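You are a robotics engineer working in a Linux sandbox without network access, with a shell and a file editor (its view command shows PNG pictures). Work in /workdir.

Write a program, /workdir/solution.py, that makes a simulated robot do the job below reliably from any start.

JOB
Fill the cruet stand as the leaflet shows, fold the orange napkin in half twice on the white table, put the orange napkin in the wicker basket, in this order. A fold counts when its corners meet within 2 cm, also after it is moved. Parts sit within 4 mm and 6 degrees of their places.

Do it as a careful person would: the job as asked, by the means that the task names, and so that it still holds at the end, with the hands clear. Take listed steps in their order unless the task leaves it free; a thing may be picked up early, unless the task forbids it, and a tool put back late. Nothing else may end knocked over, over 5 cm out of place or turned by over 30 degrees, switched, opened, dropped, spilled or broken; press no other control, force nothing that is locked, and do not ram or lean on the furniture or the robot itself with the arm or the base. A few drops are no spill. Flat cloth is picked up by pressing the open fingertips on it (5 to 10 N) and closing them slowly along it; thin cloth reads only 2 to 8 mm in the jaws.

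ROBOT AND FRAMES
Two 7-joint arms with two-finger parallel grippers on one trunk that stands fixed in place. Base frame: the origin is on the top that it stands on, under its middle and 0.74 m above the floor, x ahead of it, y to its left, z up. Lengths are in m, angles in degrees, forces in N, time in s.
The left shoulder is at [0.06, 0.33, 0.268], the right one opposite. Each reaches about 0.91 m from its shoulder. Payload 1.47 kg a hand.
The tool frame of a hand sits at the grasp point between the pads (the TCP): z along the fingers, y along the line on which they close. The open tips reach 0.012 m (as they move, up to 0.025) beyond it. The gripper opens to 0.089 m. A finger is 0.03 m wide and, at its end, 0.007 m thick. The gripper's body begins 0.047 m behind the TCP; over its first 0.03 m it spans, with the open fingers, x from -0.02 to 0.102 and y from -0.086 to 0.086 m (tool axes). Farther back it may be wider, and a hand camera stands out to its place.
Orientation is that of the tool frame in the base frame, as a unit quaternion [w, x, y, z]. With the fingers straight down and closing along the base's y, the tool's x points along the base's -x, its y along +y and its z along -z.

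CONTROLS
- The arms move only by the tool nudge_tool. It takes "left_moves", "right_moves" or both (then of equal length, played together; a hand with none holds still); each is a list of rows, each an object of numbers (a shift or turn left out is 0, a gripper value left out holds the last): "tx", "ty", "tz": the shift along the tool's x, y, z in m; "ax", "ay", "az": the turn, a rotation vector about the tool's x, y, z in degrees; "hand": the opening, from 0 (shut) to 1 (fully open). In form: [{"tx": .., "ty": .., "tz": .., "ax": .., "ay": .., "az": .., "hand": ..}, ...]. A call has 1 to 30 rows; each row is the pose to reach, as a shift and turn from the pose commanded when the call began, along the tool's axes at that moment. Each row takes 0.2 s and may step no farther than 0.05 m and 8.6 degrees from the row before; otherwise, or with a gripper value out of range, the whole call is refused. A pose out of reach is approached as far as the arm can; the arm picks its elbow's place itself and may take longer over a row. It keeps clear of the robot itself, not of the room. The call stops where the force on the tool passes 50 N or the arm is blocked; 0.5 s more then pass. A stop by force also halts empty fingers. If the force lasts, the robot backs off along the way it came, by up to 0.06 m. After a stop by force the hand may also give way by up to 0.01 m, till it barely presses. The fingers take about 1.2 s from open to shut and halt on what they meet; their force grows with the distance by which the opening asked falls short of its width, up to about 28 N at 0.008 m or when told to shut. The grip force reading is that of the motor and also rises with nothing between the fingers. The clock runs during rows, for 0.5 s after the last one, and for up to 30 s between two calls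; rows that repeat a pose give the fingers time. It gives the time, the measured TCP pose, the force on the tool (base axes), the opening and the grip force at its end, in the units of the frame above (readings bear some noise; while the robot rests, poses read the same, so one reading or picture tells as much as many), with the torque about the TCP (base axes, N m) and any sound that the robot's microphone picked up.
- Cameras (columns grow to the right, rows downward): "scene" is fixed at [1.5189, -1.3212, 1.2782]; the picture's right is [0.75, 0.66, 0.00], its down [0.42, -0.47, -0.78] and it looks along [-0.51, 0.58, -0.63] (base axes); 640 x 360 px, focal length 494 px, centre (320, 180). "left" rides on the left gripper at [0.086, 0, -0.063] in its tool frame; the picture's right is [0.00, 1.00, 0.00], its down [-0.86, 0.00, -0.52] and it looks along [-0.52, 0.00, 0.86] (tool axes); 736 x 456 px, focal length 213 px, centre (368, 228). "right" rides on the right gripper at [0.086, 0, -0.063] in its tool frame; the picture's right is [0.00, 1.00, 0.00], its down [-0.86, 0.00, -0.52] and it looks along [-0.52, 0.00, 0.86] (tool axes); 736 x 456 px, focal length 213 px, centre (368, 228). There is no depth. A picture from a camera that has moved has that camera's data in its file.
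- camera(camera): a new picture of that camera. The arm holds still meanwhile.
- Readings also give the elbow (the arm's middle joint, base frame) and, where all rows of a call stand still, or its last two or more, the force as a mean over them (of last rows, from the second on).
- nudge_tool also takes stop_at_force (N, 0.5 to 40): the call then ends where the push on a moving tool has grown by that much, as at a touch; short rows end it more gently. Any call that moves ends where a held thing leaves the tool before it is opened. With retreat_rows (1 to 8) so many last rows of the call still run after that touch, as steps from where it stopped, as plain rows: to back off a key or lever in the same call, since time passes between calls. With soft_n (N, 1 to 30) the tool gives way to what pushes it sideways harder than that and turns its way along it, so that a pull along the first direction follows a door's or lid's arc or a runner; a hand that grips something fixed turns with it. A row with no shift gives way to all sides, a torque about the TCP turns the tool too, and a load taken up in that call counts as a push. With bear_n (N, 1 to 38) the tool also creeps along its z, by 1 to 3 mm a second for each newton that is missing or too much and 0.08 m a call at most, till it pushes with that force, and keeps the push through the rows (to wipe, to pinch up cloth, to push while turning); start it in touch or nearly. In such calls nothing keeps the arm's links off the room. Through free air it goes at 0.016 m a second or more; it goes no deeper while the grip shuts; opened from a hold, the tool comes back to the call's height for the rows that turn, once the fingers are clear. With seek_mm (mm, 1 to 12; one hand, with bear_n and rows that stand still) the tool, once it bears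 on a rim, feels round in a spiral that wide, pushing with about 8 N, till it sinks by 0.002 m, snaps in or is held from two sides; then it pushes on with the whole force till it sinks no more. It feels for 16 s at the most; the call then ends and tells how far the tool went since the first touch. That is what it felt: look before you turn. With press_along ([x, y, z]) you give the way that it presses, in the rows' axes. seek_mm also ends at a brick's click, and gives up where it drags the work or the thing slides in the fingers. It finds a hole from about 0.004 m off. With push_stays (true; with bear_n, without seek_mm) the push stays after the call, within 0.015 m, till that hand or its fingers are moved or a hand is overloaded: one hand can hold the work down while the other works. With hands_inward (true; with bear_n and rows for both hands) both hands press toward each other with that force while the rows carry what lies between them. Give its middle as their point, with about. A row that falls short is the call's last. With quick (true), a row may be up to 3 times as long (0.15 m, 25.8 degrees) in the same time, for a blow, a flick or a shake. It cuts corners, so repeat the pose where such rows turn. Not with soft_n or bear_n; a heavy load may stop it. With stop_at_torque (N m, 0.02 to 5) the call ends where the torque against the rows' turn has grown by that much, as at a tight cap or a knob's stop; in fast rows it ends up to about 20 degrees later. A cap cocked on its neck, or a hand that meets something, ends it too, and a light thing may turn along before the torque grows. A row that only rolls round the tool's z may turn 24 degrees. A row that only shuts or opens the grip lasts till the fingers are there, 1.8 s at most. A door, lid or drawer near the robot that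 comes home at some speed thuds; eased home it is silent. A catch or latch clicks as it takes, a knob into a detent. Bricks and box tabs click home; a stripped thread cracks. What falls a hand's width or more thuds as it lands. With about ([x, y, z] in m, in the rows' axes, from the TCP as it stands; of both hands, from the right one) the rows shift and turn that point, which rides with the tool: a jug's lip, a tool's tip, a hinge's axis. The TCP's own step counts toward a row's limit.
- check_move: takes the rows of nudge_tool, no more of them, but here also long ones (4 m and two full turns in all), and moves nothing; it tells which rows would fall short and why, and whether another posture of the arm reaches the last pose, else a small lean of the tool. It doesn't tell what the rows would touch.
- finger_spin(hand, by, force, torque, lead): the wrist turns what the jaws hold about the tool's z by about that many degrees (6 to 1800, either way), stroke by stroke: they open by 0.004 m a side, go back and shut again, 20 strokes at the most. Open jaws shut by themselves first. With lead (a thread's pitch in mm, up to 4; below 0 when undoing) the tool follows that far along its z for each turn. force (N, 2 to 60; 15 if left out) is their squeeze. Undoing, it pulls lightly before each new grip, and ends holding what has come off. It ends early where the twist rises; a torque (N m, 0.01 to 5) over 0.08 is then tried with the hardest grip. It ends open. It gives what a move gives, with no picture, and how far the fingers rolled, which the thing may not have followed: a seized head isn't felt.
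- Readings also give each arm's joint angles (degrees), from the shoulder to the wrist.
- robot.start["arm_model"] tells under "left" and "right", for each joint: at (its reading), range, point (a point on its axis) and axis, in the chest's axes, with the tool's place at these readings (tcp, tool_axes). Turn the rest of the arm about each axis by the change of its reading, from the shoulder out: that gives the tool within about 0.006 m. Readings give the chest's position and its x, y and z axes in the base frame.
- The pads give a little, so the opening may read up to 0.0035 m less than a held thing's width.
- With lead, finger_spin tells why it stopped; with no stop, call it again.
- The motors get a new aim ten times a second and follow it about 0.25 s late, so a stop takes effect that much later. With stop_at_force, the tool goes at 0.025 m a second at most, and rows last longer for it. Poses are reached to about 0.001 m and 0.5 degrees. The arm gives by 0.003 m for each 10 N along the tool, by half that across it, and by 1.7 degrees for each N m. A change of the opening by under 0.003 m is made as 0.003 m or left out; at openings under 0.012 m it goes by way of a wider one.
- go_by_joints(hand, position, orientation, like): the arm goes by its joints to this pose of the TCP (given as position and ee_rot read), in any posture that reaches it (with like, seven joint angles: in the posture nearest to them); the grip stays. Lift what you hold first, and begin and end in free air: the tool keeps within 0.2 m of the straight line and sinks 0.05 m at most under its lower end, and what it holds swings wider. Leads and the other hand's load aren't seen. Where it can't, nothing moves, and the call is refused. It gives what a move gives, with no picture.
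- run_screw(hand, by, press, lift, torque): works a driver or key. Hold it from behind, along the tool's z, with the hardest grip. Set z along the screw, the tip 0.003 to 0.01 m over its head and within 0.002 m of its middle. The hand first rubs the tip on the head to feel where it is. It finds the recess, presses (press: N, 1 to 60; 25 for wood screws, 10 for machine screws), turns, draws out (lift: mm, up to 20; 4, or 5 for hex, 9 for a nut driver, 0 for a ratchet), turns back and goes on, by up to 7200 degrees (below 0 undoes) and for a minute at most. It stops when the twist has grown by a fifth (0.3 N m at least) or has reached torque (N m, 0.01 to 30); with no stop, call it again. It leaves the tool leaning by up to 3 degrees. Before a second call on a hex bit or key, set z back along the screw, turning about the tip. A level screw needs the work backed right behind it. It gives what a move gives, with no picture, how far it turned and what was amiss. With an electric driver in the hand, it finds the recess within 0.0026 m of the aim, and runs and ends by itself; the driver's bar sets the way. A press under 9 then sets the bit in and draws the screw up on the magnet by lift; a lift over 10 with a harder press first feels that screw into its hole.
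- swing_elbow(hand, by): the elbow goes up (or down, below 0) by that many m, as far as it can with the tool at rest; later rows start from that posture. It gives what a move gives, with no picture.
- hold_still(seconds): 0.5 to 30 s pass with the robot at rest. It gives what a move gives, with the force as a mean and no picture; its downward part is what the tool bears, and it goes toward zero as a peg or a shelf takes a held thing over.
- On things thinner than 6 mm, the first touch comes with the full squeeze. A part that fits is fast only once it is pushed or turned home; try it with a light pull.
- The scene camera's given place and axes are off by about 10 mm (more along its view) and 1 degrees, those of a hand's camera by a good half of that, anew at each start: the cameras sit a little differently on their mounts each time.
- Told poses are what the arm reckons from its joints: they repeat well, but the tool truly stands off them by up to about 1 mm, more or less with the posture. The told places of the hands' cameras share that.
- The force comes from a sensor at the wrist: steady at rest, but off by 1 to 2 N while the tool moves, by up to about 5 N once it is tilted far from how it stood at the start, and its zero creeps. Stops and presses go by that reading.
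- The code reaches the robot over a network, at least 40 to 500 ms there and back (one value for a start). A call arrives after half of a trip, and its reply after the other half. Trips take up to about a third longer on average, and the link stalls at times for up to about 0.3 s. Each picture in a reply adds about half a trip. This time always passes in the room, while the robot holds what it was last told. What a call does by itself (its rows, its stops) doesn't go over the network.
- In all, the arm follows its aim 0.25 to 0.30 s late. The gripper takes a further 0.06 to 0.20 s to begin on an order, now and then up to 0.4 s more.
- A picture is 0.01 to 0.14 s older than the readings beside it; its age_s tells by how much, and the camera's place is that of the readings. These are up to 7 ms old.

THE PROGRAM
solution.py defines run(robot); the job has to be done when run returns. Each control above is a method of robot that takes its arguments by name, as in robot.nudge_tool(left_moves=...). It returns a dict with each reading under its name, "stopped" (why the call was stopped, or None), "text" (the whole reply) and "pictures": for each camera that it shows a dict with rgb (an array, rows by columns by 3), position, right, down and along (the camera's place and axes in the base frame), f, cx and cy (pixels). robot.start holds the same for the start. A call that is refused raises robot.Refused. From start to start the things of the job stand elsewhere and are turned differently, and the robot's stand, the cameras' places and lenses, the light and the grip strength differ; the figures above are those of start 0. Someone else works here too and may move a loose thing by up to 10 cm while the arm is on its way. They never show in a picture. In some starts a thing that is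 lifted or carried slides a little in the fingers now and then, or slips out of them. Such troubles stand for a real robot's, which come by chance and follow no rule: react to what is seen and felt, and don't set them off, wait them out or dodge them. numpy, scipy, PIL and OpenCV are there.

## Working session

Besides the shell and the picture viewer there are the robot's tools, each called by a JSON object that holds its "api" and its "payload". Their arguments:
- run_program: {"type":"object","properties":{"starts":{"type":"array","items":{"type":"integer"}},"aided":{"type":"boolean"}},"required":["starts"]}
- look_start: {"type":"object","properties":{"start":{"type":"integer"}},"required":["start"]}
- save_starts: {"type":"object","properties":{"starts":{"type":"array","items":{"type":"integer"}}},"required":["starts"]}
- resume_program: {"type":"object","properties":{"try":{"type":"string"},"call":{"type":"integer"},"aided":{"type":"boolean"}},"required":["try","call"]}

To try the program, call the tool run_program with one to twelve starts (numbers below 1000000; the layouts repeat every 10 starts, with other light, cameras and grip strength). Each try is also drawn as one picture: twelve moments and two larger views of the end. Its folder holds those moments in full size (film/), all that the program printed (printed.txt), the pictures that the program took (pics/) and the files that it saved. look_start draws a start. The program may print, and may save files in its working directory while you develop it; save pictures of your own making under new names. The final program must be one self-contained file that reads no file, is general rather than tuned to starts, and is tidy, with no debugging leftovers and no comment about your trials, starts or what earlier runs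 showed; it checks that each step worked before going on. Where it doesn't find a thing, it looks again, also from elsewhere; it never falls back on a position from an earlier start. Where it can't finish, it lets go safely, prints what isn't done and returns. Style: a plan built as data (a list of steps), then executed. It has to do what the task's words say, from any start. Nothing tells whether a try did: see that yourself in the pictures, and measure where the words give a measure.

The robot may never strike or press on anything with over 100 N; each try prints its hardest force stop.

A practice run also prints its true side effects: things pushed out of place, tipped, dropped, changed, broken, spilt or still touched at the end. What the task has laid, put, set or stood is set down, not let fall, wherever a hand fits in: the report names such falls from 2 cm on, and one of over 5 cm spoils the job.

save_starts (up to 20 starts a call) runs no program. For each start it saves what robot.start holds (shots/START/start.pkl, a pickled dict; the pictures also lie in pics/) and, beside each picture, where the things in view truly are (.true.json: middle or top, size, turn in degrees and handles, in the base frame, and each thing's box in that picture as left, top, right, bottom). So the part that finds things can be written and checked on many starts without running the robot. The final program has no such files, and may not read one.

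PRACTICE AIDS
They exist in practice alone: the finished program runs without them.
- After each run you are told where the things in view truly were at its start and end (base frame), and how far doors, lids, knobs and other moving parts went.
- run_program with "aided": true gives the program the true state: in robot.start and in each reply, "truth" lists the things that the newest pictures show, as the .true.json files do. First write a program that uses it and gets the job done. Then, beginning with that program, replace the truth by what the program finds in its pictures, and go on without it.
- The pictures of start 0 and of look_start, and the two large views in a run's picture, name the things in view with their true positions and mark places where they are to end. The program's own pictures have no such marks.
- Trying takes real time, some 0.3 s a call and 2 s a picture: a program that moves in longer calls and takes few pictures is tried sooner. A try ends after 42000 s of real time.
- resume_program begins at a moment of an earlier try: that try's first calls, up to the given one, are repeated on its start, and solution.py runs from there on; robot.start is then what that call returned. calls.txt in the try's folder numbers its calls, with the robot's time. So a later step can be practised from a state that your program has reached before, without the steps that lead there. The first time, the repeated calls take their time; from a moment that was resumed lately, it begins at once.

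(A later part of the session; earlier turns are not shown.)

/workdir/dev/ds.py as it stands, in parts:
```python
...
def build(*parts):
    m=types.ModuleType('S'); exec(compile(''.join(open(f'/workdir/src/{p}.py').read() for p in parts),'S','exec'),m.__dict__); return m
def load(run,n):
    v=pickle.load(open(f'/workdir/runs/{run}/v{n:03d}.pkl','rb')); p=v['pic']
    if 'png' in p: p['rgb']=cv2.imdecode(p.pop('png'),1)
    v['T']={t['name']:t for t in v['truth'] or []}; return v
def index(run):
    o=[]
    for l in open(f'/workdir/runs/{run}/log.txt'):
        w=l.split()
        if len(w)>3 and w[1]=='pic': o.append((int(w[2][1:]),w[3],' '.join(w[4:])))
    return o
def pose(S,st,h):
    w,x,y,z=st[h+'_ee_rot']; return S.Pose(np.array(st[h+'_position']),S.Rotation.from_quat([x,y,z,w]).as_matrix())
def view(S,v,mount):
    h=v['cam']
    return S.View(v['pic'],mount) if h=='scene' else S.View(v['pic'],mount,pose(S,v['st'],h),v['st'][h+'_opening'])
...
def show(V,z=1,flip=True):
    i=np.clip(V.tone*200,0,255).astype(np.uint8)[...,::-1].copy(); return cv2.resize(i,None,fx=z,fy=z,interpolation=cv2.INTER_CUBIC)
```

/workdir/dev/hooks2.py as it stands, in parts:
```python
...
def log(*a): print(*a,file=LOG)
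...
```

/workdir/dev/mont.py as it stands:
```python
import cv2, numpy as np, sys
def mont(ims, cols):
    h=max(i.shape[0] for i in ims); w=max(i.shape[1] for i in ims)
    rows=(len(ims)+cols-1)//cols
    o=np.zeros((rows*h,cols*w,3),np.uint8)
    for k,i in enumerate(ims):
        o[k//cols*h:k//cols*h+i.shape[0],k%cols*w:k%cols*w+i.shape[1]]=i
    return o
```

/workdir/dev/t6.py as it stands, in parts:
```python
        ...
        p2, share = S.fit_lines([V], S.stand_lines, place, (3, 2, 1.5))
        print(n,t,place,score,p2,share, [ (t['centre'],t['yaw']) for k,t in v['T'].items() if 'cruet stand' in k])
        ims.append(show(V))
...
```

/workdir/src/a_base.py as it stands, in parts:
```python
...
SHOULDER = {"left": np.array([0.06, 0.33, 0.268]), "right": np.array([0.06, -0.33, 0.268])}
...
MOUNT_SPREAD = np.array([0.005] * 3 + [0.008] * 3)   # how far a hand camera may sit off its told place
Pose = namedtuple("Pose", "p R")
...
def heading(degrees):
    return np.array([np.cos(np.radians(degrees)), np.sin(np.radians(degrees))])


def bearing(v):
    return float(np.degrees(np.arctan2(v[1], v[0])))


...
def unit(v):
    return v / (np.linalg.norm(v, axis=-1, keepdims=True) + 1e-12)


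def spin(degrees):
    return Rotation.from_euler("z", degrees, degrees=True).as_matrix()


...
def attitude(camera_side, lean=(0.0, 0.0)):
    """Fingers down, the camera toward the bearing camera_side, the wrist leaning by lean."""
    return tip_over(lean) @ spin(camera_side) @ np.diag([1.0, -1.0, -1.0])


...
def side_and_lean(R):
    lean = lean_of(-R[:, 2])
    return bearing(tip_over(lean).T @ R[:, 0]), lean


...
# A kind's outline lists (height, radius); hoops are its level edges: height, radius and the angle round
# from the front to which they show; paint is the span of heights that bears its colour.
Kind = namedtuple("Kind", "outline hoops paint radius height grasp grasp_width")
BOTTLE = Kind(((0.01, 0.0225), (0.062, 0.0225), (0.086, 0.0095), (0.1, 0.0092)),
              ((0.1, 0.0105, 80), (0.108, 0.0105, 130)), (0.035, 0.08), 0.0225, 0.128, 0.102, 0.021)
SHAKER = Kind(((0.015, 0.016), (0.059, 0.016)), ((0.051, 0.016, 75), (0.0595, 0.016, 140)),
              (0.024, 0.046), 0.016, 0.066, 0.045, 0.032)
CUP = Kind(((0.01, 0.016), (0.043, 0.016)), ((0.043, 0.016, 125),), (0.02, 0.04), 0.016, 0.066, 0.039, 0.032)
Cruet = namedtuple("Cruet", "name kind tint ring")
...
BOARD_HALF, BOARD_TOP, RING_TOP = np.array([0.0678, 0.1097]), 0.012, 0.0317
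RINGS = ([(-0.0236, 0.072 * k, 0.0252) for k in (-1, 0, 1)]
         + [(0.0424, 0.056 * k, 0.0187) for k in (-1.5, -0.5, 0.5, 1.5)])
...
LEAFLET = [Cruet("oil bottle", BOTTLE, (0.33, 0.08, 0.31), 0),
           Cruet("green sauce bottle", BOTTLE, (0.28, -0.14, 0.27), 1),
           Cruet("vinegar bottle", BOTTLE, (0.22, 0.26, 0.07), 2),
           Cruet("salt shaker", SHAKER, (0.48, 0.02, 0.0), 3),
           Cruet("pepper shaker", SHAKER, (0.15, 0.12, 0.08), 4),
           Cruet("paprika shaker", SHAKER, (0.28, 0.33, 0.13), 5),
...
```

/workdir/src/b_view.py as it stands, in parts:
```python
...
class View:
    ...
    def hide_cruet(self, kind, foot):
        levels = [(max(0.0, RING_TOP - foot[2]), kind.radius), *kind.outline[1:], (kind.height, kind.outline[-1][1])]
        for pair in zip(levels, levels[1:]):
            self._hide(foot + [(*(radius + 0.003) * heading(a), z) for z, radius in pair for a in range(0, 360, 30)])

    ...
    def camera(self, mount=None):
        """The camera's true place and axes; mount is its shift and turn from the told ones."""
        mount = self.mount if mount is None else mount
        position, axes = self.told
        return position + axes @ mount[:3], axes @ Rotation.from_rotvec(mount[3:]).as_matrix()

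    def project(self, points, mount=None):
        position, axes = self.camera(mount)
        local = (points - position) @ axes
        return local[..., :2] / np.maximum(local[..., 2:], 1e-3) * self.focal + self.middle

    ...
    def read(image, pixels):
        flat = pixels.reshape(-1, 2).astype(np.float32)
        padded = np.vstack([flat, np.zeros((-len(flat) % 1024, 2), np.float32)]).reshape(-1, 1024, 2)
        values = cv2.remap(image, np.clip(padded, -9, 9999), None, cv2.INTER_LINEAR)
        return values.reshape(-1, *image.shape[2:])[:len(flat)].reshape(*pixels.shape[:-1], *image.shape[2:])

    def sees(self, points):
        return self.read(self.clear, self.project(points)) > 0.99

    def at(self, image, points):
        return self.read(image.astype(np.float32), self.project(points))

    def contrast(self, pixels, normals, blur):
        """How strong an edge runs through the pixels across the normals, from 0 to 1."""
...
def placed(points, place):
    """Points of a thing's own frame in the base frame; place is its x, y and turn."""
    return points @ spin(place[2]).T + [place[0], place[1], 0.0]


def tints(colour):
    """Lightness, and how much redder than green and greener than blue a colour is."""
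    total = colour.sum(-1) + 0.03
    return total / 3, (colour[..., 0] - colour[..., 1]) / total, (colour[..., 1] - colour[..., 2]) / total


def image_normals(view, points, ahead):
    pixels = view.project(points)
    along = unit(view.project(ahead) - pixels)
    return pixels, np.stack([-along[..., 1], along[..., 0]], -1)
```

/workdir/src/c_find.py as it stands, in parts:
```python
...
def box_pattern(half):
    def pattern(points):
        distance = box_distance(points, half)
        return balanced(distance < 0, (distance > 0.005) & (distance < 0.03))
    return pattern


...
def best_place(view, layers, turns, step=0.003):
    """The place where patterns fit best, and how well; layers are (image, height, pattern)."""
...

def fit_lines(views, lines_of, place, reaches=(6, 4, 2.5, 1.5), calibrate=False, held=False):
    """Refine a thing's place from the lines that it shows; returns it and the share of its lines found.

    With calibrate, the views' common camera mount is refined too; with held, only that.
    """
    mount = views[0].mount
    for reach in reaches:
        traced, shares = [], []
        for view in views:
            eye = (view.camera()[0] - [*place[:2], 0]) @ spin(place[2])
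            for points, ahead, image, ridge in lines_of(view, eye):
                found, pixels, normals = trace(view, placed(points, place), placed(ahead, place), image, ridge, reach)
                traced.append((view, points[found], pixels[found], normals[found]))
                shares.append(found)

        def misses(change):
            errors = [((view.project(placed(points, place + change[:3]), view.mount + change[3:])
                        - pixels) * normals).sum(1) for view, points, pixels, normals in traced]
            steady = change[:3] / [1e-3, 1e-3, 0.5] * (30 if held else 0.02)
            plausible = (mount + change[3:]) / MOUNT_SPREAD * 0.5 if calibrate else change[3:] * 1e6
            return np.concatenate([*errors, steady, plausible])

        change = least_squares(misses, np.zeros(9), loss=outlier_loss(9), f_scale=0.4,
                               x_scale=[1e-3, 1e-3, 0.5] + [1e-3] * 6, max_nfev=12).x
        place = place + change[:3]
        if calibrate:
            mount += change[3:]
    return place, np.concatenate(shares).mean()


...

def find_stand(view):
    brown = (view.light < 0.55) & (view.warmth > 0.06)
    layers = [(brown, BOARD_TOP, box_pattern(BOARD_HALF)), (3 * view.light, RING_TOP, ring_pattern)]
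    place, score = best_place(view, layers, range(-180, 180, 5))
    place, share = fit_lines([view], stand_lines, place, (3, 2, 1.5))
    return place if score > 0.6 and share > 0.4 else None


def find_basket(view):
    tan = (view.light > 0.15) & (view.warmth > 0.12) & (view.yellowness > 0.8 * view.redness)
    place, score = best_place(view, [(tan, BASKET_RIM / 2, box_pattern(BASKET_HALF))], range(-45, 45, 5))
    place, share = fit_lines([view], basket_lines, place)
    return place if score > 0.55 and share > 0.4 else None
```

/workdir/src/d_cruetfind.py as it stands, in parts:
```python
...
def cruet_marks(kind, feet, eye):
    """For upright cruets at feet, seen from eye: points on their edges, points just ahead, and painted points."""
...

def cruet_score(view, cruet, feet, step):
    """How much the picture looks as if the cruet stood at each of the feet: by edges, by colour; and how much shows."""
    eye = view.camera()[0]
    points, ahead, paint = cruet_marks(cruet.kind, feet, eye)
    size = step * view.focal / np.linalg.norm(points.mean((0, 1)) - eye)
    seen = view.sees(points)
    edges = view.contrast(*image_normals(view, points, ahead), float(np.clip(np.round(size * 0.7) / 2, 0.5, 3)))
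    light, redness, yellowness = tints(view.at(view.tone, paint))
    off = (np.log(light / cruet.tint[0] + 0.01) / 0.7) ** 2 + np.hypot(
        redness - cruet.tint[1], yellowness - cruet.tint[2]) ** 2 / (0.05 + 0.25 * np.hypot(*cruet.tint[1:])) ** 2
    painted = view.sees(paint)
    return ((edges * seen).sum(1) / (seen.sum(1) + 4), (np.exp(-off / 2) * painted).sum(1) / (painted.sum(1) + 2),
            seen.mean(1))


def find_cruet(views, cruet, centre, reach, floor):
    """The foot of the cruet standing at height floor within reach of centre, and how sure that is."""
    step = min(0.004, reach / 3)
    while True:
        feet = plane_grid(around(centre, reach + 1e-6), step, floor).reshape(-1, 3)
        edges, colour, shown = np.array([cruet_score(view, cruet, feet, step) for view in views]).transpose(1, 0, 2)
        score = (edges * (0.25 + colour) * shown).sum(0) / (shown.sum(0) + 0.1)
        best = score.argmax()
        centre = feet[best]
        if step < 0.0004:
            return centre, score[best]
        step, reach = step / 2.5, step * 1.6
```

```bash
cd /workdir; cat > dev/t8.py <<'E'
from ds import *
import sys
S=build('a_base','b_view','c_find')
for run in sorted(glob.glob('/workdir/runs/%s_start*'%sys.argv[1])):
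  run=run.split('/')[-1]; last={}; o=[]; z=[]
  for n,c,t in index(run):
    v=pickle.load(open(f'/workdir/runs/{run}/v{n:03d}.pkl','rb')); T={t['name']:t for t in v['truth'] or []}
    name=t.split(':')[1].split('/')[0] if ':' in t else '#'
    for k,x in T.items():
        if 'centre' not in x: continue
        p=np.array(x['centre'])
        if k in last and np.linalg.norm(p-last[k][0])>0.004 and name not in k and last[k][1] not in k and not ('napkin' in k and ':' not in t): o.append(f"{k[:12]} {((p-last[k][0])*1000).round()} @{t[:30]}")
        last[k]=p,name
        if name in k and t.endswith('_carry'): z.append(f"{name[:4]}:{1000*(v['st']['right_position'][2]-p[2]):.0f}/{x['tilt']}")
  print(run,*z,'\n    ',o)
E
cd dev; python t8.py 029; cd ..; for s in 5 9 7; do grep -n -B2 -A3 'left the tool' runs/029_start$s/log.txt | grep -v '##' | cut -c1-200 | sed 's/put_in_stand://; s/J\[.*\]//' | head -8; done
```

```text
029_start0 oil:51/1 gree:51/1 vine:50/1 salt:26/0 pepp:25/0 papr:24/0 toot:19/0 
     ['cruet leafle [4. 0. 0.] @put_in_stand:pepper/_carry']
029_start1 oil:50/0 oil:50/1 gree:51/0 vine:50/0 salt:25/0 pepp:23/0 pepp:24/0 
     []
029_start12 oil:51/0 gree:51/0 vine:51/0 salt:25/0 pepp:26/0 papr:21/0 toot:18/0 
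     []
029_start13 
     []
029_start2 oil:52/0 gree:51/0 vine:50/0 salt:25/0 
     []
029_start3 oil:51/0 gree:51/0 vine:55/1 salt:25/0 pepp:25/0 papr:24/0 toot:19/0 
     []
029_start4 oil:51/0 gree:57/0 vine:51/0 salt:25/0 pepp:26/0 papr:26/0 toot:18/0 
     []
029_start5 oil:51/0 gree:58/0 vine:51/0 salt:26/0 pepp:25/0 papr:25/0 toot:19/0 
     []
029_start6 oil:51/0 gree:51/0 vine:56/0 salt:25/0 pepp:25/0 papr:25/0 toot:19/0 
     []
029_start7 oil:51/0 gree:62/0 
     []
029_start8 oil:52/0 gree:51/0 vine:51/0 salt:25/0 pepp:26/0 papr:25/0 toot:21/0 
     []
029_start9 oil:51/0 gree:50/0 vine:52/0 salt:26/0 pepp:25/0 pepp:25/0 
     []
31-30 72.5 oil/_pick   R1 [0.6506, -0.2933, 0.1195] F[0.0, 0.0, 0.2] M[-0.01, 0.0, 0.01] o0.0468 g0.0   
32-31 74.2 oil/_pick   R1 [0.6504, -0.2932, 0.1191] F[0.0, 0.3, 0.3] M[-0.05, -0.01, 0.01] o0.0211 g27.9   
33:32 75.8 oil/_pick   R5 [0.6504, -0.2929, 0.158] F[-0.2, 0.1, -1.8] M[-0.02, -0.03, 0.0] o0.0048 g26.3  stopped in row 5 (right hand): the he
36-33 77.5 oil   R1 [0.6503, -0.2931, 0.1576] F[-0.1, 0.1, 0.1] M[-0.03, -0.03, 0.01] o0.046 g0.0   
37-34 78.8 oil/rise   R3 [0.6508, -0.2928, 0.1832] F[-0.2, -0.1, 0.1] M[0.01, -0.03, 0.0] o0.046 g0.0   
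38-35 79.9 oil/_pick/rise   R2 [0.6502, -0.2927, 0.2054] F[-0.2, 0.2, 0.2] M[-0.05, -0.03, 0.0] o0.046 g0.0   
33-32 71.9 oil/_pick   R1 [0.6686, -0.4404, 0.1196] F[-0.1, 0.0, -0.1] M[-0.01, -0.02, -0.01] o0.0467 g0.1   
34-33 73.3 oil/_pick   R1 [0.6686, -0.4403, 0.1196] F[0.0, 0.2, 0.1] M[-0.03, -0.01, -0.01] o0.0212 g27.7   
35:34 74.8 oil/_pick   R5 [0.6685, -0.44, 0.1576] F[0.1, 0.0, -1.8] M[0.0, 0.0, -0.01] o0.0048 g24.7  stopped in row 5 (right hand): the held t
38-35 76.1 oil   R1 [0.6685, -0.44, 0.1576] F[0.0, 0.1, -0.1] M[-0.02, -0.01, -0.01] o0.046 g0.0   
39-36 77.3 oil/rise   R3 [0.6685, -0.4399, 0.1828] F[0.0, -0.2, -0.1] M[0.01, 0.0, -0.01] o0.046 g0.1   
40-37 78.3 oil/_pick/rise   R2 [0.6685, -0.4401, 0.2052] F[0.0, -0.2, -0.2] M[0.03, -0.02, 0.0] o0.046 g0.1   
52-49 94.2 green/_pick   R5 [0.7444, -0.3275, 0.1602] F[0.2, 0.2, -0.8] M[-0.01, 0.01, -0.01] o0.0176 g1.8   
54:50 94.9 green/_carry   R12 [0.7417, -0.3248, 0.1611] F[-0.1, 0.1, -0.3] M[-0.01, -0.02, 0.0] o0.0 g19.8  stopped in row 1 (right hand): the h
57-51 96.5 green   R1 [0.7415, -0.325, 0.1608] F[0.2, 0.2, -0.2] M[-0.02, 0.01, 0.0] o0.0464 g0.1   
58-52 97.5 green/rise   R2 [0.7417, -0.3244, 0.1842] F[-0.2, 0.5, 0.2] M[-0.06, -0.05, -0.01] o0.0464 g0.1   
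59-53 98.7 green/_pick/rise   R2 [0.7414, -0.3247, 0.2045] F[-0.2, 0.3, 0.1] M[-0.03, -0.04, 0.0] o0.0464 g0.2   
```

```bash
cd /workdir; cat > dev/t9.py <<'E'
from ds import *
import collections
S=build('a_base','b_view','c_find','d_cruetfind')
R=collections.defaultdict(list); ims=[]
for run in sorted(glob.glob('/workdir/runs/%s_start*'%sys.argv[1])):
  run=run.split('/')[-1]
  for n,c,t in index(run):
    if t.endswith('/_pick'):
        v=load(run,n); V=view(S,v,v['mount']); name=t.split(':')[1].split('/')[0]
        cr=[c for c in S.LEAFLET if c.name.startswith(name)][0]
        x=[x for k,x in v['T'].items() if cr.name in k]
        if not x: continue
        p=np.array(x[0]['centre']); hover=v['st']['right_position'][2]>cr.kind.grasp+0.05
        if not hover: continue
        f,sc=S.find_cruet([V],cr,p+[0.001,0.001,0],0.13,0.004); f2,sc2=S.find_cruet([V],cr,p+[0.001,0.001,0],0.008,0.004)
        Rr=S.spin(S.side_and_lean(pose(S,v['st'],'right').R)[0])
        e=(f-p)@Rr*1000; e2=(f2-p)@Rr*1000; R[name].append([*e2[:2],sc2])
        if np.abs(e[:2]).max()>3:
            print(run,n,name,e[:2].round(1),round(sc,3),e2[:2].round(1),round(sc2,3))
            if len(ims)<2:
                i=show(V,2)
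                for q,col in ((f,(0,0,255)),(f2,(0,255,0))):
                    for u in V.project(S.cruet_marks(cr.kind,q[None],V.camera()[0])[0])[0]: cv2.circle(i,tuple((u*2+.5).round().astype(int)),1,col,-1)
                ims.append(i[200:750,450:1050])
np.set_printoptions(precision=2,suppress=True,linewidth=200)
for k,a in R.items(): a=np.array(a); print(k,len(a),a.mean(0),a.std(0),a.min(0),a.max(0))
if ims: cv2.imwrite('/workdir/view/a.png',mont(ims,2))
E
cd dev; python t9.py 029
```

```text
029_start0 25 pepper [ 0.1 -3. ] 0.301 [ 0.2 -2.8] 0.303
029_start0 30 paprika [-0.3 -3.1] 0.388 [-0.2 -3.2] 0.388
029_start12 13 green [-5.  2.] 0.193 [-5.  2.] 0.193
029_start3 35 toothpick [-3.6 -1.2] 0.274 [-3.6 -1.2] 0.274
029_start4 35 toothpick [-4.8  0.3] 0.272 [-4.8  0.3] 0.273
029_start6 35 toothpick [-5.8 -0.5] 0.284 [-1.9 -0.3] 0.312
029_start8 27 pepper [ -0.7 -18. ] 0.294 [ 0.1 -1.2] 0.266
029_start8 28 pepper [ -1.4 -17.5] 0.293 [-0.2 -0.5] 0.289
029_start9 9 oil [-3.5  1. ] 0.291 [0.1 0.2] 0.305
029_start9 11 oil [-3.9  0.7] 0.295 [-0.3 -0.1] 0.296
029_start9 15 green [-4.6  1.4] 0.201 [-4.8  1.6] 0.201
oil 13 [-0.12 -0.44  0.29] [0.4  0.63 0.02] [-0.88 -2.11  0.26] [0.75 0.44 0.32]
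green 12 [-1.03 -0.15  0.19] [2.38 1.1  0.02] [-4.96 -2.32  0.17] [1.25 1.96 0.23]
vinegar 10 [ 0.04 -0.4   0.25] [0.38 0.93 0.02] [-0.47 -2.31  0.21] [0.76 0.43 0.3 ]
salt 10 [ 0.08 -0.93  0.43] [0.68 0.86 0.02] [-0.76 -2.82  0.4 ] [1.46 0.31 0.48]
pepper 14 [ 0.25 -1.33  0.28] [0.6  0.69 0.02] [-1.04 -2.84  0.25] [ 1.29 -0.07  0.32]
paprika 7 [ 0.1  -1.08  0.36] [0.31 0.96 0.03] [-0.18 -3.15  0.31] [0.75 0.16 0.39]
toothpick 7 [-3.1  -0.8   0.29] [1.44 0.8  0.01] [-5.46 -2.41  0.27] [-1.39  0.27  0.31]
```

View /workdir/view/a.png

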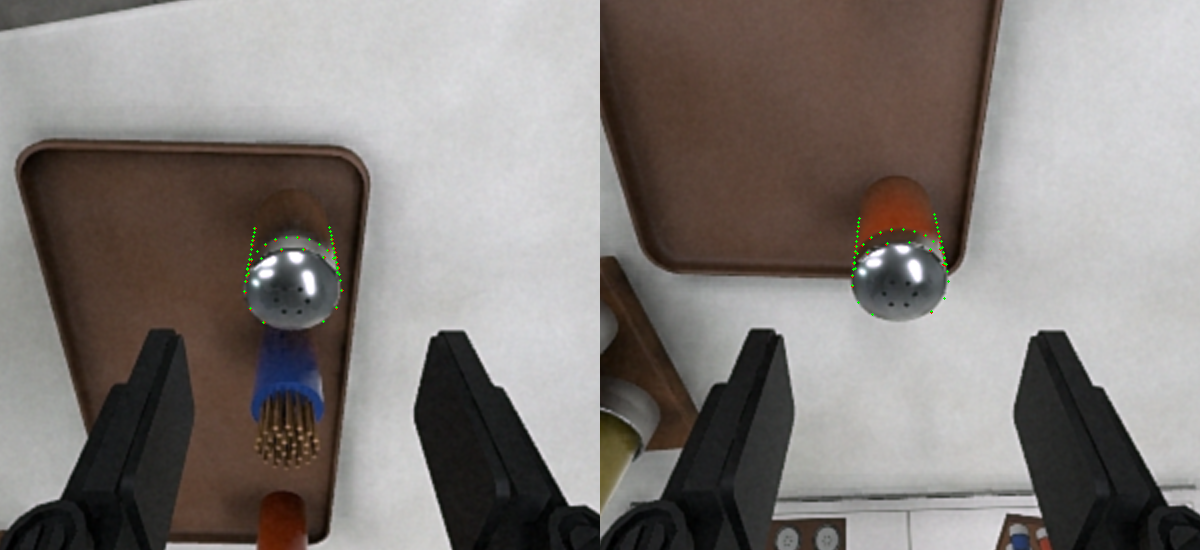

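```bash
cd /workdir; grep -E 'pepper|peppe' runs/029_start8/log.txt | cut -c1-130 | sed 's/put_in_stand://; s/F\[.*//' | head -32; grep -h '## mounts' runs/029_start{0,8,9,12}/log.txt
```

```text
94 181.6 pepper/_pick/rise   R4 [0.5117, -0.327, 0.2049] 
95 184.0 pepper/_pick/glide   R8 [0.7824, -0.4972, 0.2094] 
96 185.7 pepper/_pick   R3 [0.784, -0.4988, 0.1208] 
97 pic v025 right pepper/_pick
## peppe pick: None
98 188.0 pepper/_pick/rise   R4 [0.7828, -0.4985, 0.2099] 
99 190.6 pepper/_pick/glide   R8 [0.8036, -0.5067, 0.2089] 
100 192.0 pepper/_pick   R3 [0.807, -0.5065, 0.1238] 
101 pic v026 right pepper/_pick
## peppe pick: None
102 194.6 pepper/_pick/rise   R5 [0.8067, -0.5068, 0.2019] 
103 197.1 pepper/_pick/glide   R8 [0.7824, -0.5079, 0.2081] 
104 198.8 pepper/_pick   R3 [0.7862, -0.5097, 0.1235] 
105 pic v027 right pepper/_pick
106 202.3 pepper/_pick  {'stop_at_force': 5} R7 [0.7809, -0.5145, 0.0886] 
## peppe pick: None
107 204.3 pepper/_pick/rise   R5 [0.7794, -0.5138, 0.2078] 
108 207.0 pepper/_pick/glide   R8 [0.7772, -0.514, 0.2084] 
109 208.7 pepper/_pick   R3 [0.78, -0.5146, 0.1224] 
110 pic v028 right pepper/_pick
## peppe pick: None
111 211.1 pepper/_pick/rise   R4 [0.7794, -0.5142, 0.2079] 
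112 213.5 pepper/_pick/glide   R8 [0.783, -0.4989, 0.2084] 
113 215.8 pepper/_pick   R3 [0.7864, -0.4978, 0.1245] 
114 pic v029 right pepper/_pick
115 219.9 pepper/_pick  {'stop_at_force': 5} R7 [0.7863, -0.5005, 0.0628] 
116 pic v030 right pepper/_pick
117 221.6 pepper/_pick   R1 [0.787, -0.5, 0.0625] 
118 223.2 pepper/_pick   R1 [0.7873, -0.4991, 0.0636] 
119 225.2 pepper/_pick   R5 [0.7869, -0.4994, 0.1018] 
## pick pepper shaker (1,-1) 0.004000065723712409
120 229.7 pepper/_carry   R14 [0.5712, -0.2714, 0.1042] 
## mounts {'scene': [0.0, 0.0, 0.0, 0.0, 0.0, 0.0], 'left': [-0.5, -2.5, 3.0, -0.8, 7.0, 13.2], 'right': [-2.1, -0.3, 9.6, -5.6, -11.0, 1.9]} [ 0.48490368 -0.14520919 -0.20942736] (0,0)
## mounts {'scene': [0.0, 0.0, 0.0, 0.0, 0.0, 0.0], 'left': [4.1, -6.6, -2.5, -2.3, 6.9, -5.2], 'right': [-5.7, 3.9, -11.3, -9.5, 1.9, 2.7]} [ 0.47069648 -0.24267678 -1.46551969] (-1,-1)
## mounts {'scene': [0.0, 0.0, 0.0, 0.0, 0.0, 0.0], 'left': [8.9, -5.0, 0.2, -0.6, -5.1, 9.2], 'right': [3.8, -1.9, 0.7, -7.3, 3.3, -12.0]} [ 0.4615612  -0.23682057  1.07668862] (-2,-1)
## mounts {'scene': [0.0, 0.0, 0.0, 0.0, 0.0, 0.0], 'left': [-1.3, -0.7, 2.5, -5.7, -8.5, 2.4], 'right': [-1.3, -1.7, -4.0, -1.8, -2.2, -6.9]} [ 0.48485273 -0.24966323  0.3422165 ] (0,-1)
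```

```bash
cd /workdir; cat > dev/t10.py <<'E'
from ds import *
S=build('a_base','b_view','c_find','d_cruetfind')
ims=[]
for s,n in ((8,27),(8,25),(12,13),(9,9),(4,35),(6,35)):
    run=f'029_start{s}'; v=load(run,n); V=view(S,v,v['mount']); name=v['tag'].split(':')[1].split('/')[0]
    cr=[c for c in S.LEAFLET if c.name.startswith(name)][0]
    p=np.array([x for k,x in v['T'].items() if cr.name in k][0]['centre']); p[2]=.004
    f,sc=S.find_cruet([V],cr,p+[0.001,0.001,0],0.13,0.004)
    i=show(V,3); c=(V.project(p+[0,0,cr.kind.height*.6])*3).astype(int)
    for q,col in ((f,(0,0,255)),(p,(0,255,0))):
        for u in V.project(S.cruet_marks(cr.kind,q[None],V.camera()[0])[0])[0]: cv2.circle(i,tuple((u*3+1).round().astype(int)),1,col,-1)
    ims.append(i[c[1]-200:c[1]+240,c[0]-200:c[0]+200])
cv2.imwrite('/workdir/view/a.png',mont(ims,3))
E
cd dev; python t10.py && echo ok
```

```text
ok
```

View /workdir/view/a.png

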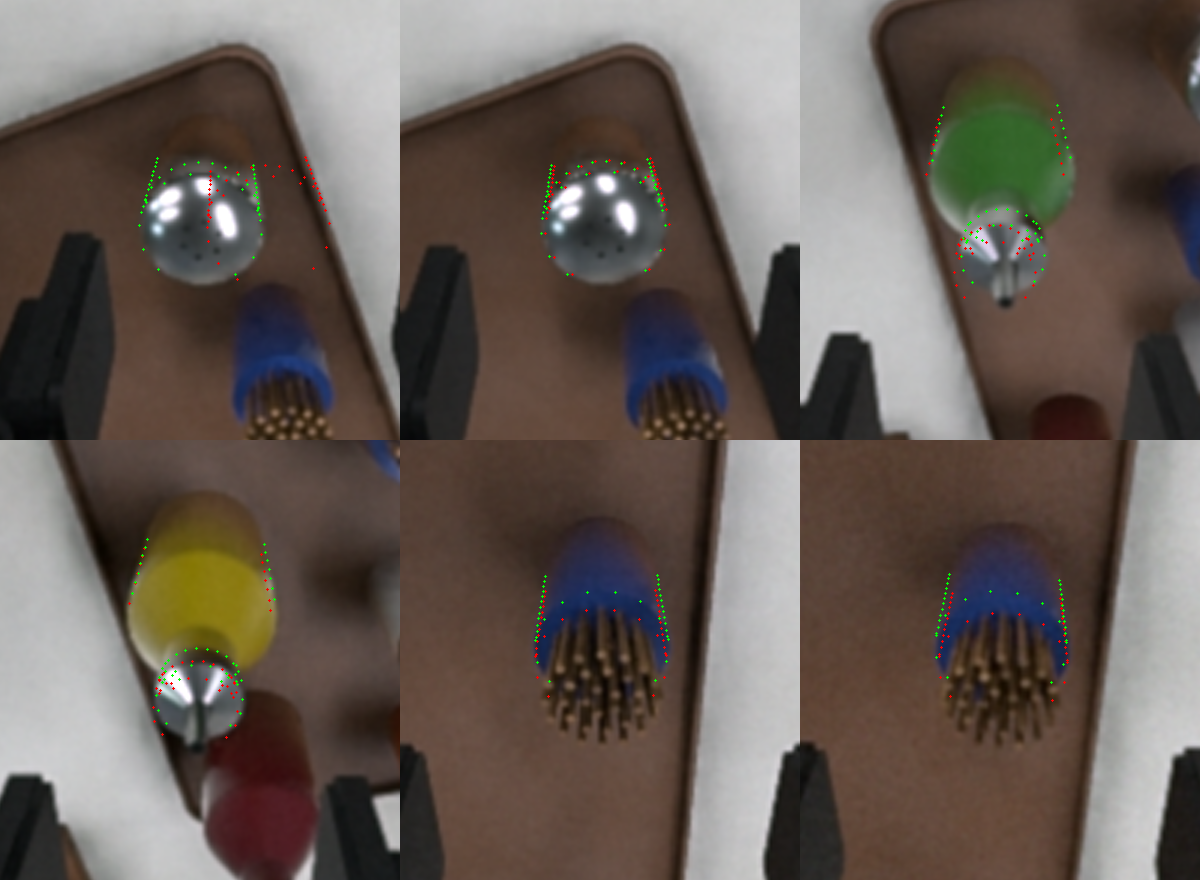

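```bash
cd /workdir; python - <<'E'
p='src/a_base.py'; s=open(p).read()
s=s.replace('''# from the front to which they show; paint is the span of heights that bears its colour.
Kind = namedtuple("Kind", "outline hoops paint radius height grasp grasp_width")''','''# from the front to which they show; paint is the span of heights that bears its colour; cap is the
# height and radius of a circle on its metal top.
Kind = namedtuple("Kind", "outline hoops paint cap radius height grasp grasp_width")''')
s=s.replace('''              ((0.1, 0.0105, 80), (0.108, 0.0105, 130)), (0.035, 0.08), 0.0225, 0.128, 0.102, 0.021)''','''              ((0.1, 0.0105, 80), (0.108, 0.0105, 150)), (0.035, 0.08), (0.109, 0.008), 0.0225, 0.128, 0.102, 0.021)''')
s=s.replace('''(0.024, 0.046), 0.016, 0.066, 0.045, 0.032)''','''(0.024, 0.046), (0.062, 0.012), 0.016, 0.066, 0.045, 0.032)''')
s=s.replace('''CUP = Kind(((0.01, 0.016), (0.043, 0.016)), ((0.043, 0.016, 125),), (0.02, 0.04), 0.016, 0.066, 0.039, 0.032)''','''CUP = Kind(((0.01, 0.016), (0.043, 0.016)), ((0.043, 0.016, 125), (0.043, 0.0125, 50)),
           (0.02, 0.04), None, 0.016, 0.066, 0.039, 0.032)''')
open(p,'w').write(s)
p='src/d_cruetfind.py'; s=open(p).read()
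a=s.index('def cruet_score'); b=s.index('def find_cruet')
s=s[:a]+'''def cruet_score(view, cruet, feet, step):
    """How much the picture looks as if the cruet stood at each of the feet: by edges, by colour; and how much shows."""
    eye = view.camera()[0]
    points, ahead, paint = cruet_marks(cruet.kind, feet, eye)
    size = step * view.focal / np.linalg.norm(points.mean((0, 1)) - eye)
    seen = view.sees(points).reshape(len(feet), -1, 6)
    edges = view.contrast(*image_normals(view, points, ahead), float(np.clip(np.round(size * 0.7) / 2, 0.5, 3)))
    stretches = (edges.reshape(seen.shape) * seen).sum(2) / (seen.sum(2) + 0.1)
    all_round = ((np.sqrt(stretches) * seen.sum(2)).sum(1) / (seen.sum((1, 2)) + 2)) ** 2

    def likeness(spots, off):
        shows = view.sees(spots)
        return (np.exp(-off(*tints(view.at(view.tone, spots))) / 2) * shows).sum(1) / (shows.sum(1) + 2)

    colour = likeness(paint, lambda light, *hue: (np.log(light / cruet.tint[0] + 0.01) / 0.7) ** 2 + np.hypot(
        hue[0] - cruet.tint[1], hue[1] - cruet.tint[2]) ** 2 / (0.05 + 0.25 * np.hypot(*cruet.tint[1:])) ** 2)
    if cruet.kind.cap:
        height, radius = cruet.kind.cap
        cap = feet[:, None] + [(*radius * heading(a), height) for a in range(0, 360, 30)]
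        all_round *= 0.6 + 0.6 * likeness(cap, lambda light, *hue: (np.hypot(*hue) / 0.06) ** 2)
    return all_round, colour, seen.mean((1, 2))


'''+s[b:]
open(p,'w').write(s)
E
cat > dev/t9.py <<'E'
from ds import *
import collections
S=build('a_base','b_view','c_find','d_cruetfind')
R=collections.defaultdict(list); J=collections.defaultdict(list); Q=collections.defaultdict(list); L=collections.defaultdict(list)
for run in sorted(glob.glob('/workdir/runs/%s_start*'%sys.argv[1])):
  run=run.split('/')[-1]; sv=[]
  for n,c,t in index(run):
    if t=='survey':
        v=load(run,n); sv.append(view(S,v,v['mount']))
        if len(sv)==2:
            P={c.name:np.array([x for k,x in v['T'].items() if c.name in k][0]['centre']) for c in S.LEAFLET}; m=np.mean(list(P.values()),0)
            for cr in S.LEAFLET:
                f,sc=S.find_cruet(sv,cr,m,0.22,.004); Q[cr.name[:5]].append([*(f-P[cr.name])[:2]*1000,sc])
    if t.endswith(('/_pick','/_leave')):
        v=load(run,n); V=view(S,v,v['mount']); name=t.split(':')[1].split('/')[0]
        cr=[c for c in S.LEAFLET if c.name.startswith(name)][0]
        x=[x for k,x in v['T'].items() if cr.name in k]
        if not x: continue
        p=np.array(x[0]['centre']); hover=v['st']['right_position'][2]>cr.kind.grasp+0.05
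        Rr=S.spin(S.side_and_lean(pose(S,v['st'],'right').R)[0])
        if 'leave' in t: L[name].append([0,0,S.find_cruet([V],cr,p,0.002,.012)[1]]); continue
        if hover:
            f,sc=S.find_cruet([V],cr,p+[0.001,0.001,0],0.13,0.004); H=V,f
            e=(f-p)@Rr*1000; R[name].append([*e[:2],sc])
        else:
            f,_=S.find_cruet([H[0],V],cr,H[1],0.006,.004); e=(f-p)@Rr*1000; J[name].append([*e[:2],S.find_cruet([V],cr,H[1],0.005,.004)[1]])
np.set_printoptions(precision=2,suppress=True,linewidth=200)
for nm,D in (('survey',Q),('hover',R),('joint',J),('leave',L)):
  print(nm)
  for k,a in D.items(): a=np.array(a); print('  ',k,len(a),a.mean(0),a.min(0),a.max(0))
E
cd dev; time python t9.py 029
```

```text
survey
   oil b 11 [-0.3  -0.35  0.37] [-1.46 -1.25  0.32] [1.18 0.67 0.42]
   green 11 [-7.64  0.54  0.22] [-88.82  -1.55   0.15] [2.05 3.57 0.27]
   vineg 11 [ 0.61 -0.26  0.23] [-1.06 -1.46  0.12] [6.43 1.2  0.31]
   salt  11 [-0.42 -1.2   0.43] [-1.36 -1.72  0.36] [ 0.29 -0.68  0.49]
   peppe 11 [-0.04 -1.54  0.26] [-1.19 -3.4   0.19] [ 1.65 -0.12  0.35]
   papri 11 [-0.01 -1.29  0.38] [-1.4  -2.97  0.33] [0.88 0.31 0.41]
   tooth 11 [-1.09 -0.26  0.21] [-2.65 -2.    0.17] [0.6  0.92 0.26]
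hover
   oil 13 [-0.34 -0.37  0.3 ] [-3.17 -1.97  0.28] [0.6  0.74 0.33]
   green 12 [ 0.5 -0.6  0.2] [-0.5  -2.35  0.17] [1.27 0.19 0.23]
   vinegar 10 [ 0.16 -0.64  0.26] [-0.31 -2.35  0.23] [0.91 0.37 0.3 ]
   salt 10 [ 0.13 -0.92  0.45] [-0.77 -2.82  0.41] [1.49 0.41 0.5 ]
   pepper 14 [ 0.21 -1.34  0.29] [-1.06 -3.04  0.25] [ 1.44 -0.09  0.33]
   paprika 7 [ 0.04 -1.08  0.38] [-0.71 -3.09  0.33] [0.83 0.29 0.41]
   toothpick 7 [-1.84 -0.82  0.28] [-2.66 -2.28  0.26] [-0.79 -0.01  0.3 ]
joint
   oil 13 [-0.2  -0.61  0.36] [-1.17 -2.29  0.31] [0.92 0.21 0.39]
   green 12 [ 0.18 -0.5   0.27] [-0.49 -2.03  0.22] [1.23 0.21 0.31]
   vinegar 10 [-0.1  -0.57  0.37] [-0.55 -2.35  0.32] [0.79 0.36 0.4 ]
   salt 10 [ 0.35 -0.88  0.47] [-0.4  -2.4   0.41] [ 1.48 -0.15  0.52]
   pepper 9 [ 0.78 -1.2   0.35] [-0.18 -2.62  0.32] [ 1.43 -0.09  0.38]
   paprika 7 [ 0.34 -1.03  0.41] [-0.16 -3.03  0.37] [1.25 0.29 0.44]
   toothpick 7 [-1.83 -1.01  0.28] [-2.66 -2.23  0.24] [-1.3  -0.42  0.3 ]
leave
   oil 11 [0.   0.   0.24] [0.   0.   0.23] [0.   0.   0.28]
   green 10 [0.   0.   0.25] [0.   0.   0.22] [0.   0.   0.28]
   vinegar 10 [0.   0.   0.21] [0.   0.   0.18] [0.   0.   0.24]
   salt 10 [0.   0.   0.33] [0.  0.  0.3] [0.   0.   0.36]
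   pepper 7 [0.   0.   0.15] [0.   0.   0.12] [0.   0.   0.18]
   paprika 7 [0.   0.   0.24] [0.  0.  0.2] [0.   0.   0.28]
   toothpick 7 [0.   0.   0.29] [0.   0.   0.26] [0.   0.   0.32]
real	0m57.658s
user	0m55.772s
sys	0m3.547s
```

```bash
cd /workdir; sed -i 's/CUP = Kind(((0.01, 0.016), (0.043, 0.016)), ((0.043, 0.016, 125), (0.043, 0.0125, 50)),/CUP = Kind(((0.01, 0.016), (0.045, 0.016)), ((0.045, 0.016, 125), (0.045, 0.0125, 50)),/' src/a_base.py; cd dev; python t9.py 029 | grep -i tooth; python - <<'E'
from ds import *
v=load('029_start0',9)
for k,t in v['T'].items():
    if any(w in k for w in ('tooth','pepper','oil','tray')): print(t)
S=build('a_base')
# arm rise against height for the far pepper
import numpy as np
def rise(hand,pose):
    z=pose.R[:,2]; fl=pose.p-S.WRIST_BACK*z-S.SHOULDER[hand]; w=fl-S.WRIST_SIDE*S.unit(fl-(fl@z)*z); d=np.linalg.norm(w)
    return round(np.degrees(np.arccos((S.UPPER_ARM**2+d*d-S.FOREARM**2)/(2*S.UPPER_ARM*d))+np.arcsin(w[2]/d)),1)
for foot in ([.787,-.5,.004],[.76,-.3,.004]):
  for lean in (0,10,20):
    side=S.bearing(np.array(foot)-S.SHOULDER['right']); R=S.attitude(side,-lean*S.heading(side))
    print(foot,lean,[rise('right',S.Pose(np.array(foot)+S.UP*(.045+h)-.013*R[:,2],R)) for h in (0,.06,.14)])
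E
```

```text
   tooth 11 [-0.9  -0.24  0.21] [-2.59 -2.    0.16] [0.6  0.88 0.27]
   toothpick 7 [-1.13 -0.87  0.26] [-2.25 -2.41  0.24] [-0.28 -0.13  0.29]
   toothpick 7 [-0.38 -0.92  0.28] [-1.09 -2.31  0.24] [ 0.32 -0.38  0.3 ]
   toothpick 7 [0.  0.  0.3] [0.   0.   0.27] [0.   0.   0.33]
{'name': 'table oil bottle', 'centre': [0.676, -0.338, 0.068], 'size': [0.045, 0.045, 0.128], 'yaw': 81.0, 'tilt': 0, 'foot_top_z': [0.004, 0.132]}
{'name': 'table pepper shaker', 'centre': [0.767, -0.429, 0.037], 'size': [0.032, 0.032, 0.066], 'yaw': 81.0, 'tilt': 0, 'foot_top_z': [0.004, 0.07]}
{'name': 'toothpick holder', 'centre': [0.698, -0.418, 0.037], 'size': [0.032, 0.032, 0.066], 'yaw': 81.0, 'tilt': 0, 'foot_top_z': [0.004, 0.07]}
{'name': 'brown cruet tray', 'centre': [0.671, -0.37, 0.006], 'size': [0.15, 0.28, 0.012], 'yaw': 81.0, 'tilt': 0, 'foot_top_z': [0.0, 0.012]}
[0.787, -0.5, 0.004] 0 [np.float64(nan), np.float64(nan), np.float64(nan)]
[0.787, -0.5, 0.004] 10 [np.float64(18.4), np.float64(21.7), np.float64(18.3)]
[0.787, -0.5, 0.004] 20 [np.float64(27.6), np.float64(32.8), np.float64(37.1)]
[0.76, -0.3, 0.004] 0 [np.float64(20.3), np.float64(23.1), np.float64(nan)]
[0.76, -0.3, 0.004] 10 [np.float64(31.2), np.float64(35.8), np.float64(39.3)]
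[0.76, -0.3, 0.004] 20 [np.float64(36.8), np.float64(42.6), np.float64(48.1)]<stdin>:10: RuntimeWarning: invalid value encountered in arccos
```

```bash
cd /workdir; python - <<'E'
p='src/c_find.py'; s=open(p).read()
s=s.replace('''def fit_lines(views, lines_of, place, reaches=(6, 4, 2.5, 1.5), calibrate=False, held=False):
    """Refine a thing's place from the lines that it shows; returns it and the share of its lines found.

    With calibrate, the views' common camera mount is refined too; with held, only that.
    """''','''def fit_lines(views, lines_of, place, reaches=(6, 4, 2.5, 1.5), calibrate=False):
    """Refine a thing's place from its lines; returns it and the share that was found of the lines in view.

    With calibrate, the views' common camera mount is refined too.
    """''')
s=s.replace("shares.append(found)","shares.append(found[view.sees(placed(points, place))])")
s=s.replace("change[:3] / [1e-3, 1e-3, 0.5] * (30 if held else 0.02)","change[:3] / [1e-3, 1e-3, 0.5] * 0.02")
s=s.replace("    return place, np.concatenate(shares).mean()","    shares = np.concatenate(shares)\n    return place, shares.sum() / max(len(shares), 15)")
a=s.index('def find_stand'); b=s.index('def find_basket')
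s=s[:a]+'''def ring_of(cruet, stand, front=0.0):
    """Where the cruet's foot belongs in the stand, or that far in front of there."""
    x, y, _ = RINGS[cruet.ring]
    return placed(np.array([x + front, y, BOARD_TOP]), stand)


def spot_stand(view):
    """Roughly where the stand is, or None."""
    brown = (view.light < 0.55) & (view.warmth > 0.06)
    layers = [(brown, BOARD_TOP, box_pattern(BOARD_HALF)), (3 * view.light, RING_TOP, ring_pattern)]
    place, score = best_place(view, layers, range(-180, 180, 5))
    return place if score > 0.6 else None


def fit_stand(view, place, seated):
    """The stand's exact place, if it stands within a few millimetres of place; else None."""
    for cruet in seated:
        view.hide_cruet(cruet.kind, ring_of(cruet, place))
    place, share = fit_lines([view], stand_lines, place, (3, 2, 1.5))
    return place if share > 0.5 else None


def fit_mount(views):
    """Set the views' common camera mount so that they agree on the stand; returns its place, or None."""
    places = [spot_stand(view) for view in views]
    if any(place is None for place in places):
        return None
    rings = np.array([(x, y, RING_TOP) for x, y, _ in RINGS])
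    pixels = [view.project(placed(rings, place)) for view, place in zip(views, places)]

    def misses(guess):
        errors = [view.project(placed(rings, guess[:3]), guess[3:]) - seen for view, seen in zip(views, pixels)]
        return np.r_[np.ravel(errors), 4 * guess[3:] / MOUNT_SPREAD]

    guess = least_squares(misses, np.r_[places[0], np.zeros(6)], x_scale=[1e-3, 1e-3, 0.5] + [1e-3] * 6).x
    views[0].mount[:] = guess[3:]
    place, share = fit_lines(views, stand_lines, guess[:3], (6, 4, 2.5, 1.5, 1.5), calibrate=True)
    return place if share > 0.75 else None


'''+s[b:]
open(p,'w').write(s)
E
cat > dev/t7.py <<'E'
from ds import *
S=build('a_base','b_view','c_find','d_cruetfind')
import collections,copy
np.set_printoptions(precision=1,suppress=True,linewidth=200)
R=collections.defaultdict(list); rng=np.random.default_rng(0)
for s in (0,1,3,4,5,6,8,9,12,13):
  run=f'029_start{s}'; cal=collections.defaultdict(list); M={'left':np.zeros(6),'right':np.zeros(6)}
  for n,c,t in index(run):
    if t=='calibrate/_calibrate' and len(cal[c])<3:
        v=load(run,n); cal[c].append(view(S,v,M[c]))
        if len(cal[c])==3:
            st=[x for k,x in v['T'].items() if 'cruet stand' in k and 'leaflet' not in k][0]
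            p=S.fit_mount(cal[c]); print(s,c,None if p is None else (p-np.r_[st['centre'][:2],st['yaw']-90])*[1000,1000,1],M[c]*1000,end='; ' if c=='right' else '\n')
    if t.startswith('put_in_stand') and t.endswith(('_carry','_leave')):
        v=load(run,n); V=view(S,v,v['mount']); T=v['T']
        st=[x for k,x in T.items() if 'cruet stand' in k and 'leaflet' not in k][0]
        name=t.split(':')[1].split('/')[0]; k=[c.name.split()[0] for c in S.LEAFLET].index(name)
        true=np.r_[st['centre'][:2],st['yaw']-90]; carry='_carry' in t
        if carry:
            V.hide_cruet(S.LEAFLET[k].kind,S.ring_of(S.LEAFLET[k],true,.06)+[0,0,.033]); c0=V.clear.copy(); out=[]
            for d in (0,.006,.012,.03,.056):
                V.clear=c0.copy(); g=true+[*(d*S.heading(rng.choice([0,90,180,270,45,135]))),0]
                for c in S.LEAFLET[:k]: V.hide_cruet(c.kind,S.ring_of(c,g))
                p,share=S.fit_lines([V],S.stand_lines,g,(3,2,1.5)); out+=[100*share if d==0 or np.linalg.norm((p-g)[:2])<.003 else 0]
            R['carry',name].append(out)
        else:
            p=S.spot_stand(V); q=None if p is None else S.fit_stand(V,p,S.LEAFLET[:k+1])
            R['leave',name].append([999 if x is None else 1000*np.linalg.norm((x-true)[:2])+abs(x[2]-true[2]) for x in (p,q)])
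for k,a in sorted(R.items(),key=lambda i:i[0][0]):
    a=np.array(a); print(k,len(a),'min',a.min(0),'med',np.median(a,0),'max',a.max(0))
E
cd dev; python t7.py
```

```text
0 right [-0.6 -1.7 -0.6] [ -2.1  -0.3   9.6  -5.5 -11.    1.7]; 0 left [-0.1 -0.2 -0.2] [-0.6 -2.5  3.1 -0.7  7.2 13.1]
1 right [ 0.7 -0.4 -0.5] [ 1.5  2.  -2.9 -3.  -5.9  8.1]; 1 left [-3.7 -2.  -1.1] [ 3.   1.2 11.4 -9.9 -8.4 10.9]
3 right [-0.2 -0.3 -0.6] [-3.7  2.4  2.7 -7.2 -3.4  4.8]; 3 left [-0.8 -0.4 -0.6] [-0.  -5.5 -1.5 -6.7 -0.8 -2.2]
4 right [-0.6 -0.  -0. ] [ -0.7  -2.6   6.2  -4.8 -10.    2.4]; 4 left [ 0.3 -1.   0. ] [-4.5 -4.  -3.1  3.8  3.   1.3]
5 right [-0.1 -0.6 -0.2] [ 3.5  2.3 -4.2  5.5 -0.6  6.5]; 5 left [ 0.6 -0.7 -0.1] [ 2.3  2.5 11.1  5.3 14.8  0.9]
6 right [ 0.6 -0.2 -0.4] [ 3.7 -2.3  3.6  4.6  5.  -9.2]; 6 left [-0.2 -1.1 -0.3] [-2.6 -2.5  7.6 -1.5  5.5 14. ]
8 right [-0.9 -0.1 -0.2] [ -5.7   3.9 -11.3  -9.4   1.9   2.9]; 8 left [-1.3 -0.7 -0.5] [ 4.  -6.6 -2.5 -2.2  7.  -5.4]
9 right [ 0.   0.1 -0.1] [  3.8  -2.    0.7  -7.4   3.4 -12. ]; 9 left [-2.4 -0.8 -0.9] [ 8.9 -5.   0.2 -0.6 -5.2  9.2]
12 right [-0.  -0.8 -0.1] [-1.3 -1.7 -4.  -1.8 -2.2 -7.1]; 12 left [-0.2 -0.7 -0.7] [-1.4 -0.7  2.5 -5.7 -8.2  2.7]
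13 right [-0.1 -0.3 -0.7] [-3.2 -1.6 -6.   0.4  0.8  1.7]; 13 left [ 1.4 -1.4 -0.2] [-1.8 -0.3 14.8 -9.7 -5.6  0.7]
('carry', 'oil') 10 min [87.5  0.   0.   0.   0. ] med [88.7  0.  18.1 14.  10.9] max [90.4  0.  25.9 18.  42.3]
('carry', 'green') 9 min [90.3  0.   0.   0.   0. ] med [93.   0.   8.6 13.  10. ] max [95.9 35.  27.2 26.  49.7]
('carry', 'vinegar') 9 min [92.1  0.   0.   0.   0. ] med [94.9  0.  10.1 13.8  6. ] max [95.7 38.8 22.9 18.2 48. ]
('carry', 'salt') 9 min [74.  0.  0.  0.  0.] med [82.6  0.   8.5 12.   8.2] max [85.4 19.1 25.8 21.8 57.3]
('carry', 'pepper') 11 min [61.7  0.   0.   0.   0. ] med [77.5  0.  27.7  4.3  0. ] max [81.2 33.3 37.5 16.9 67.4]
('carry', 'paprika') 7 min [55.9  0.   0.   0.   0. ] med [77.1  0.   0.  22.   6.7] max [88.6 64.9 26.8 57.1 15.3]
('carry', 'toothpick') 7 min [52.4  0.   0.   0.   0. ] med [94.7 48.   0.   0.   3.6] max [95.2 75.  73.7 72.7 27.5]
('leave', 'oil') 9 min [0.  0.2] med [2.  1.3] max [4.  3.3]
('leave', 'green') 9 min [0.  0.2] med [2.  1.2] max [5.  3.4]
('leave', 'vinegar') 9 min [0.  0.3] med [2.  1.1] max [5.8 3.7]
('leave', 'salt') 9 min [1.  0.1] med [3.2 1.4] max [322.5 999. ]
('leave', 'pepper') 7 min [1.4 0.8] med [297.6 999. ] max [365.5 999. ]
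('leave', 'paprika') 7 min [0.  1.1] med [330.8 999. ] max [999. 999.]
('leave', 'toothpick') 7 min [999 999] med [999. 999.] max [999 999]
```

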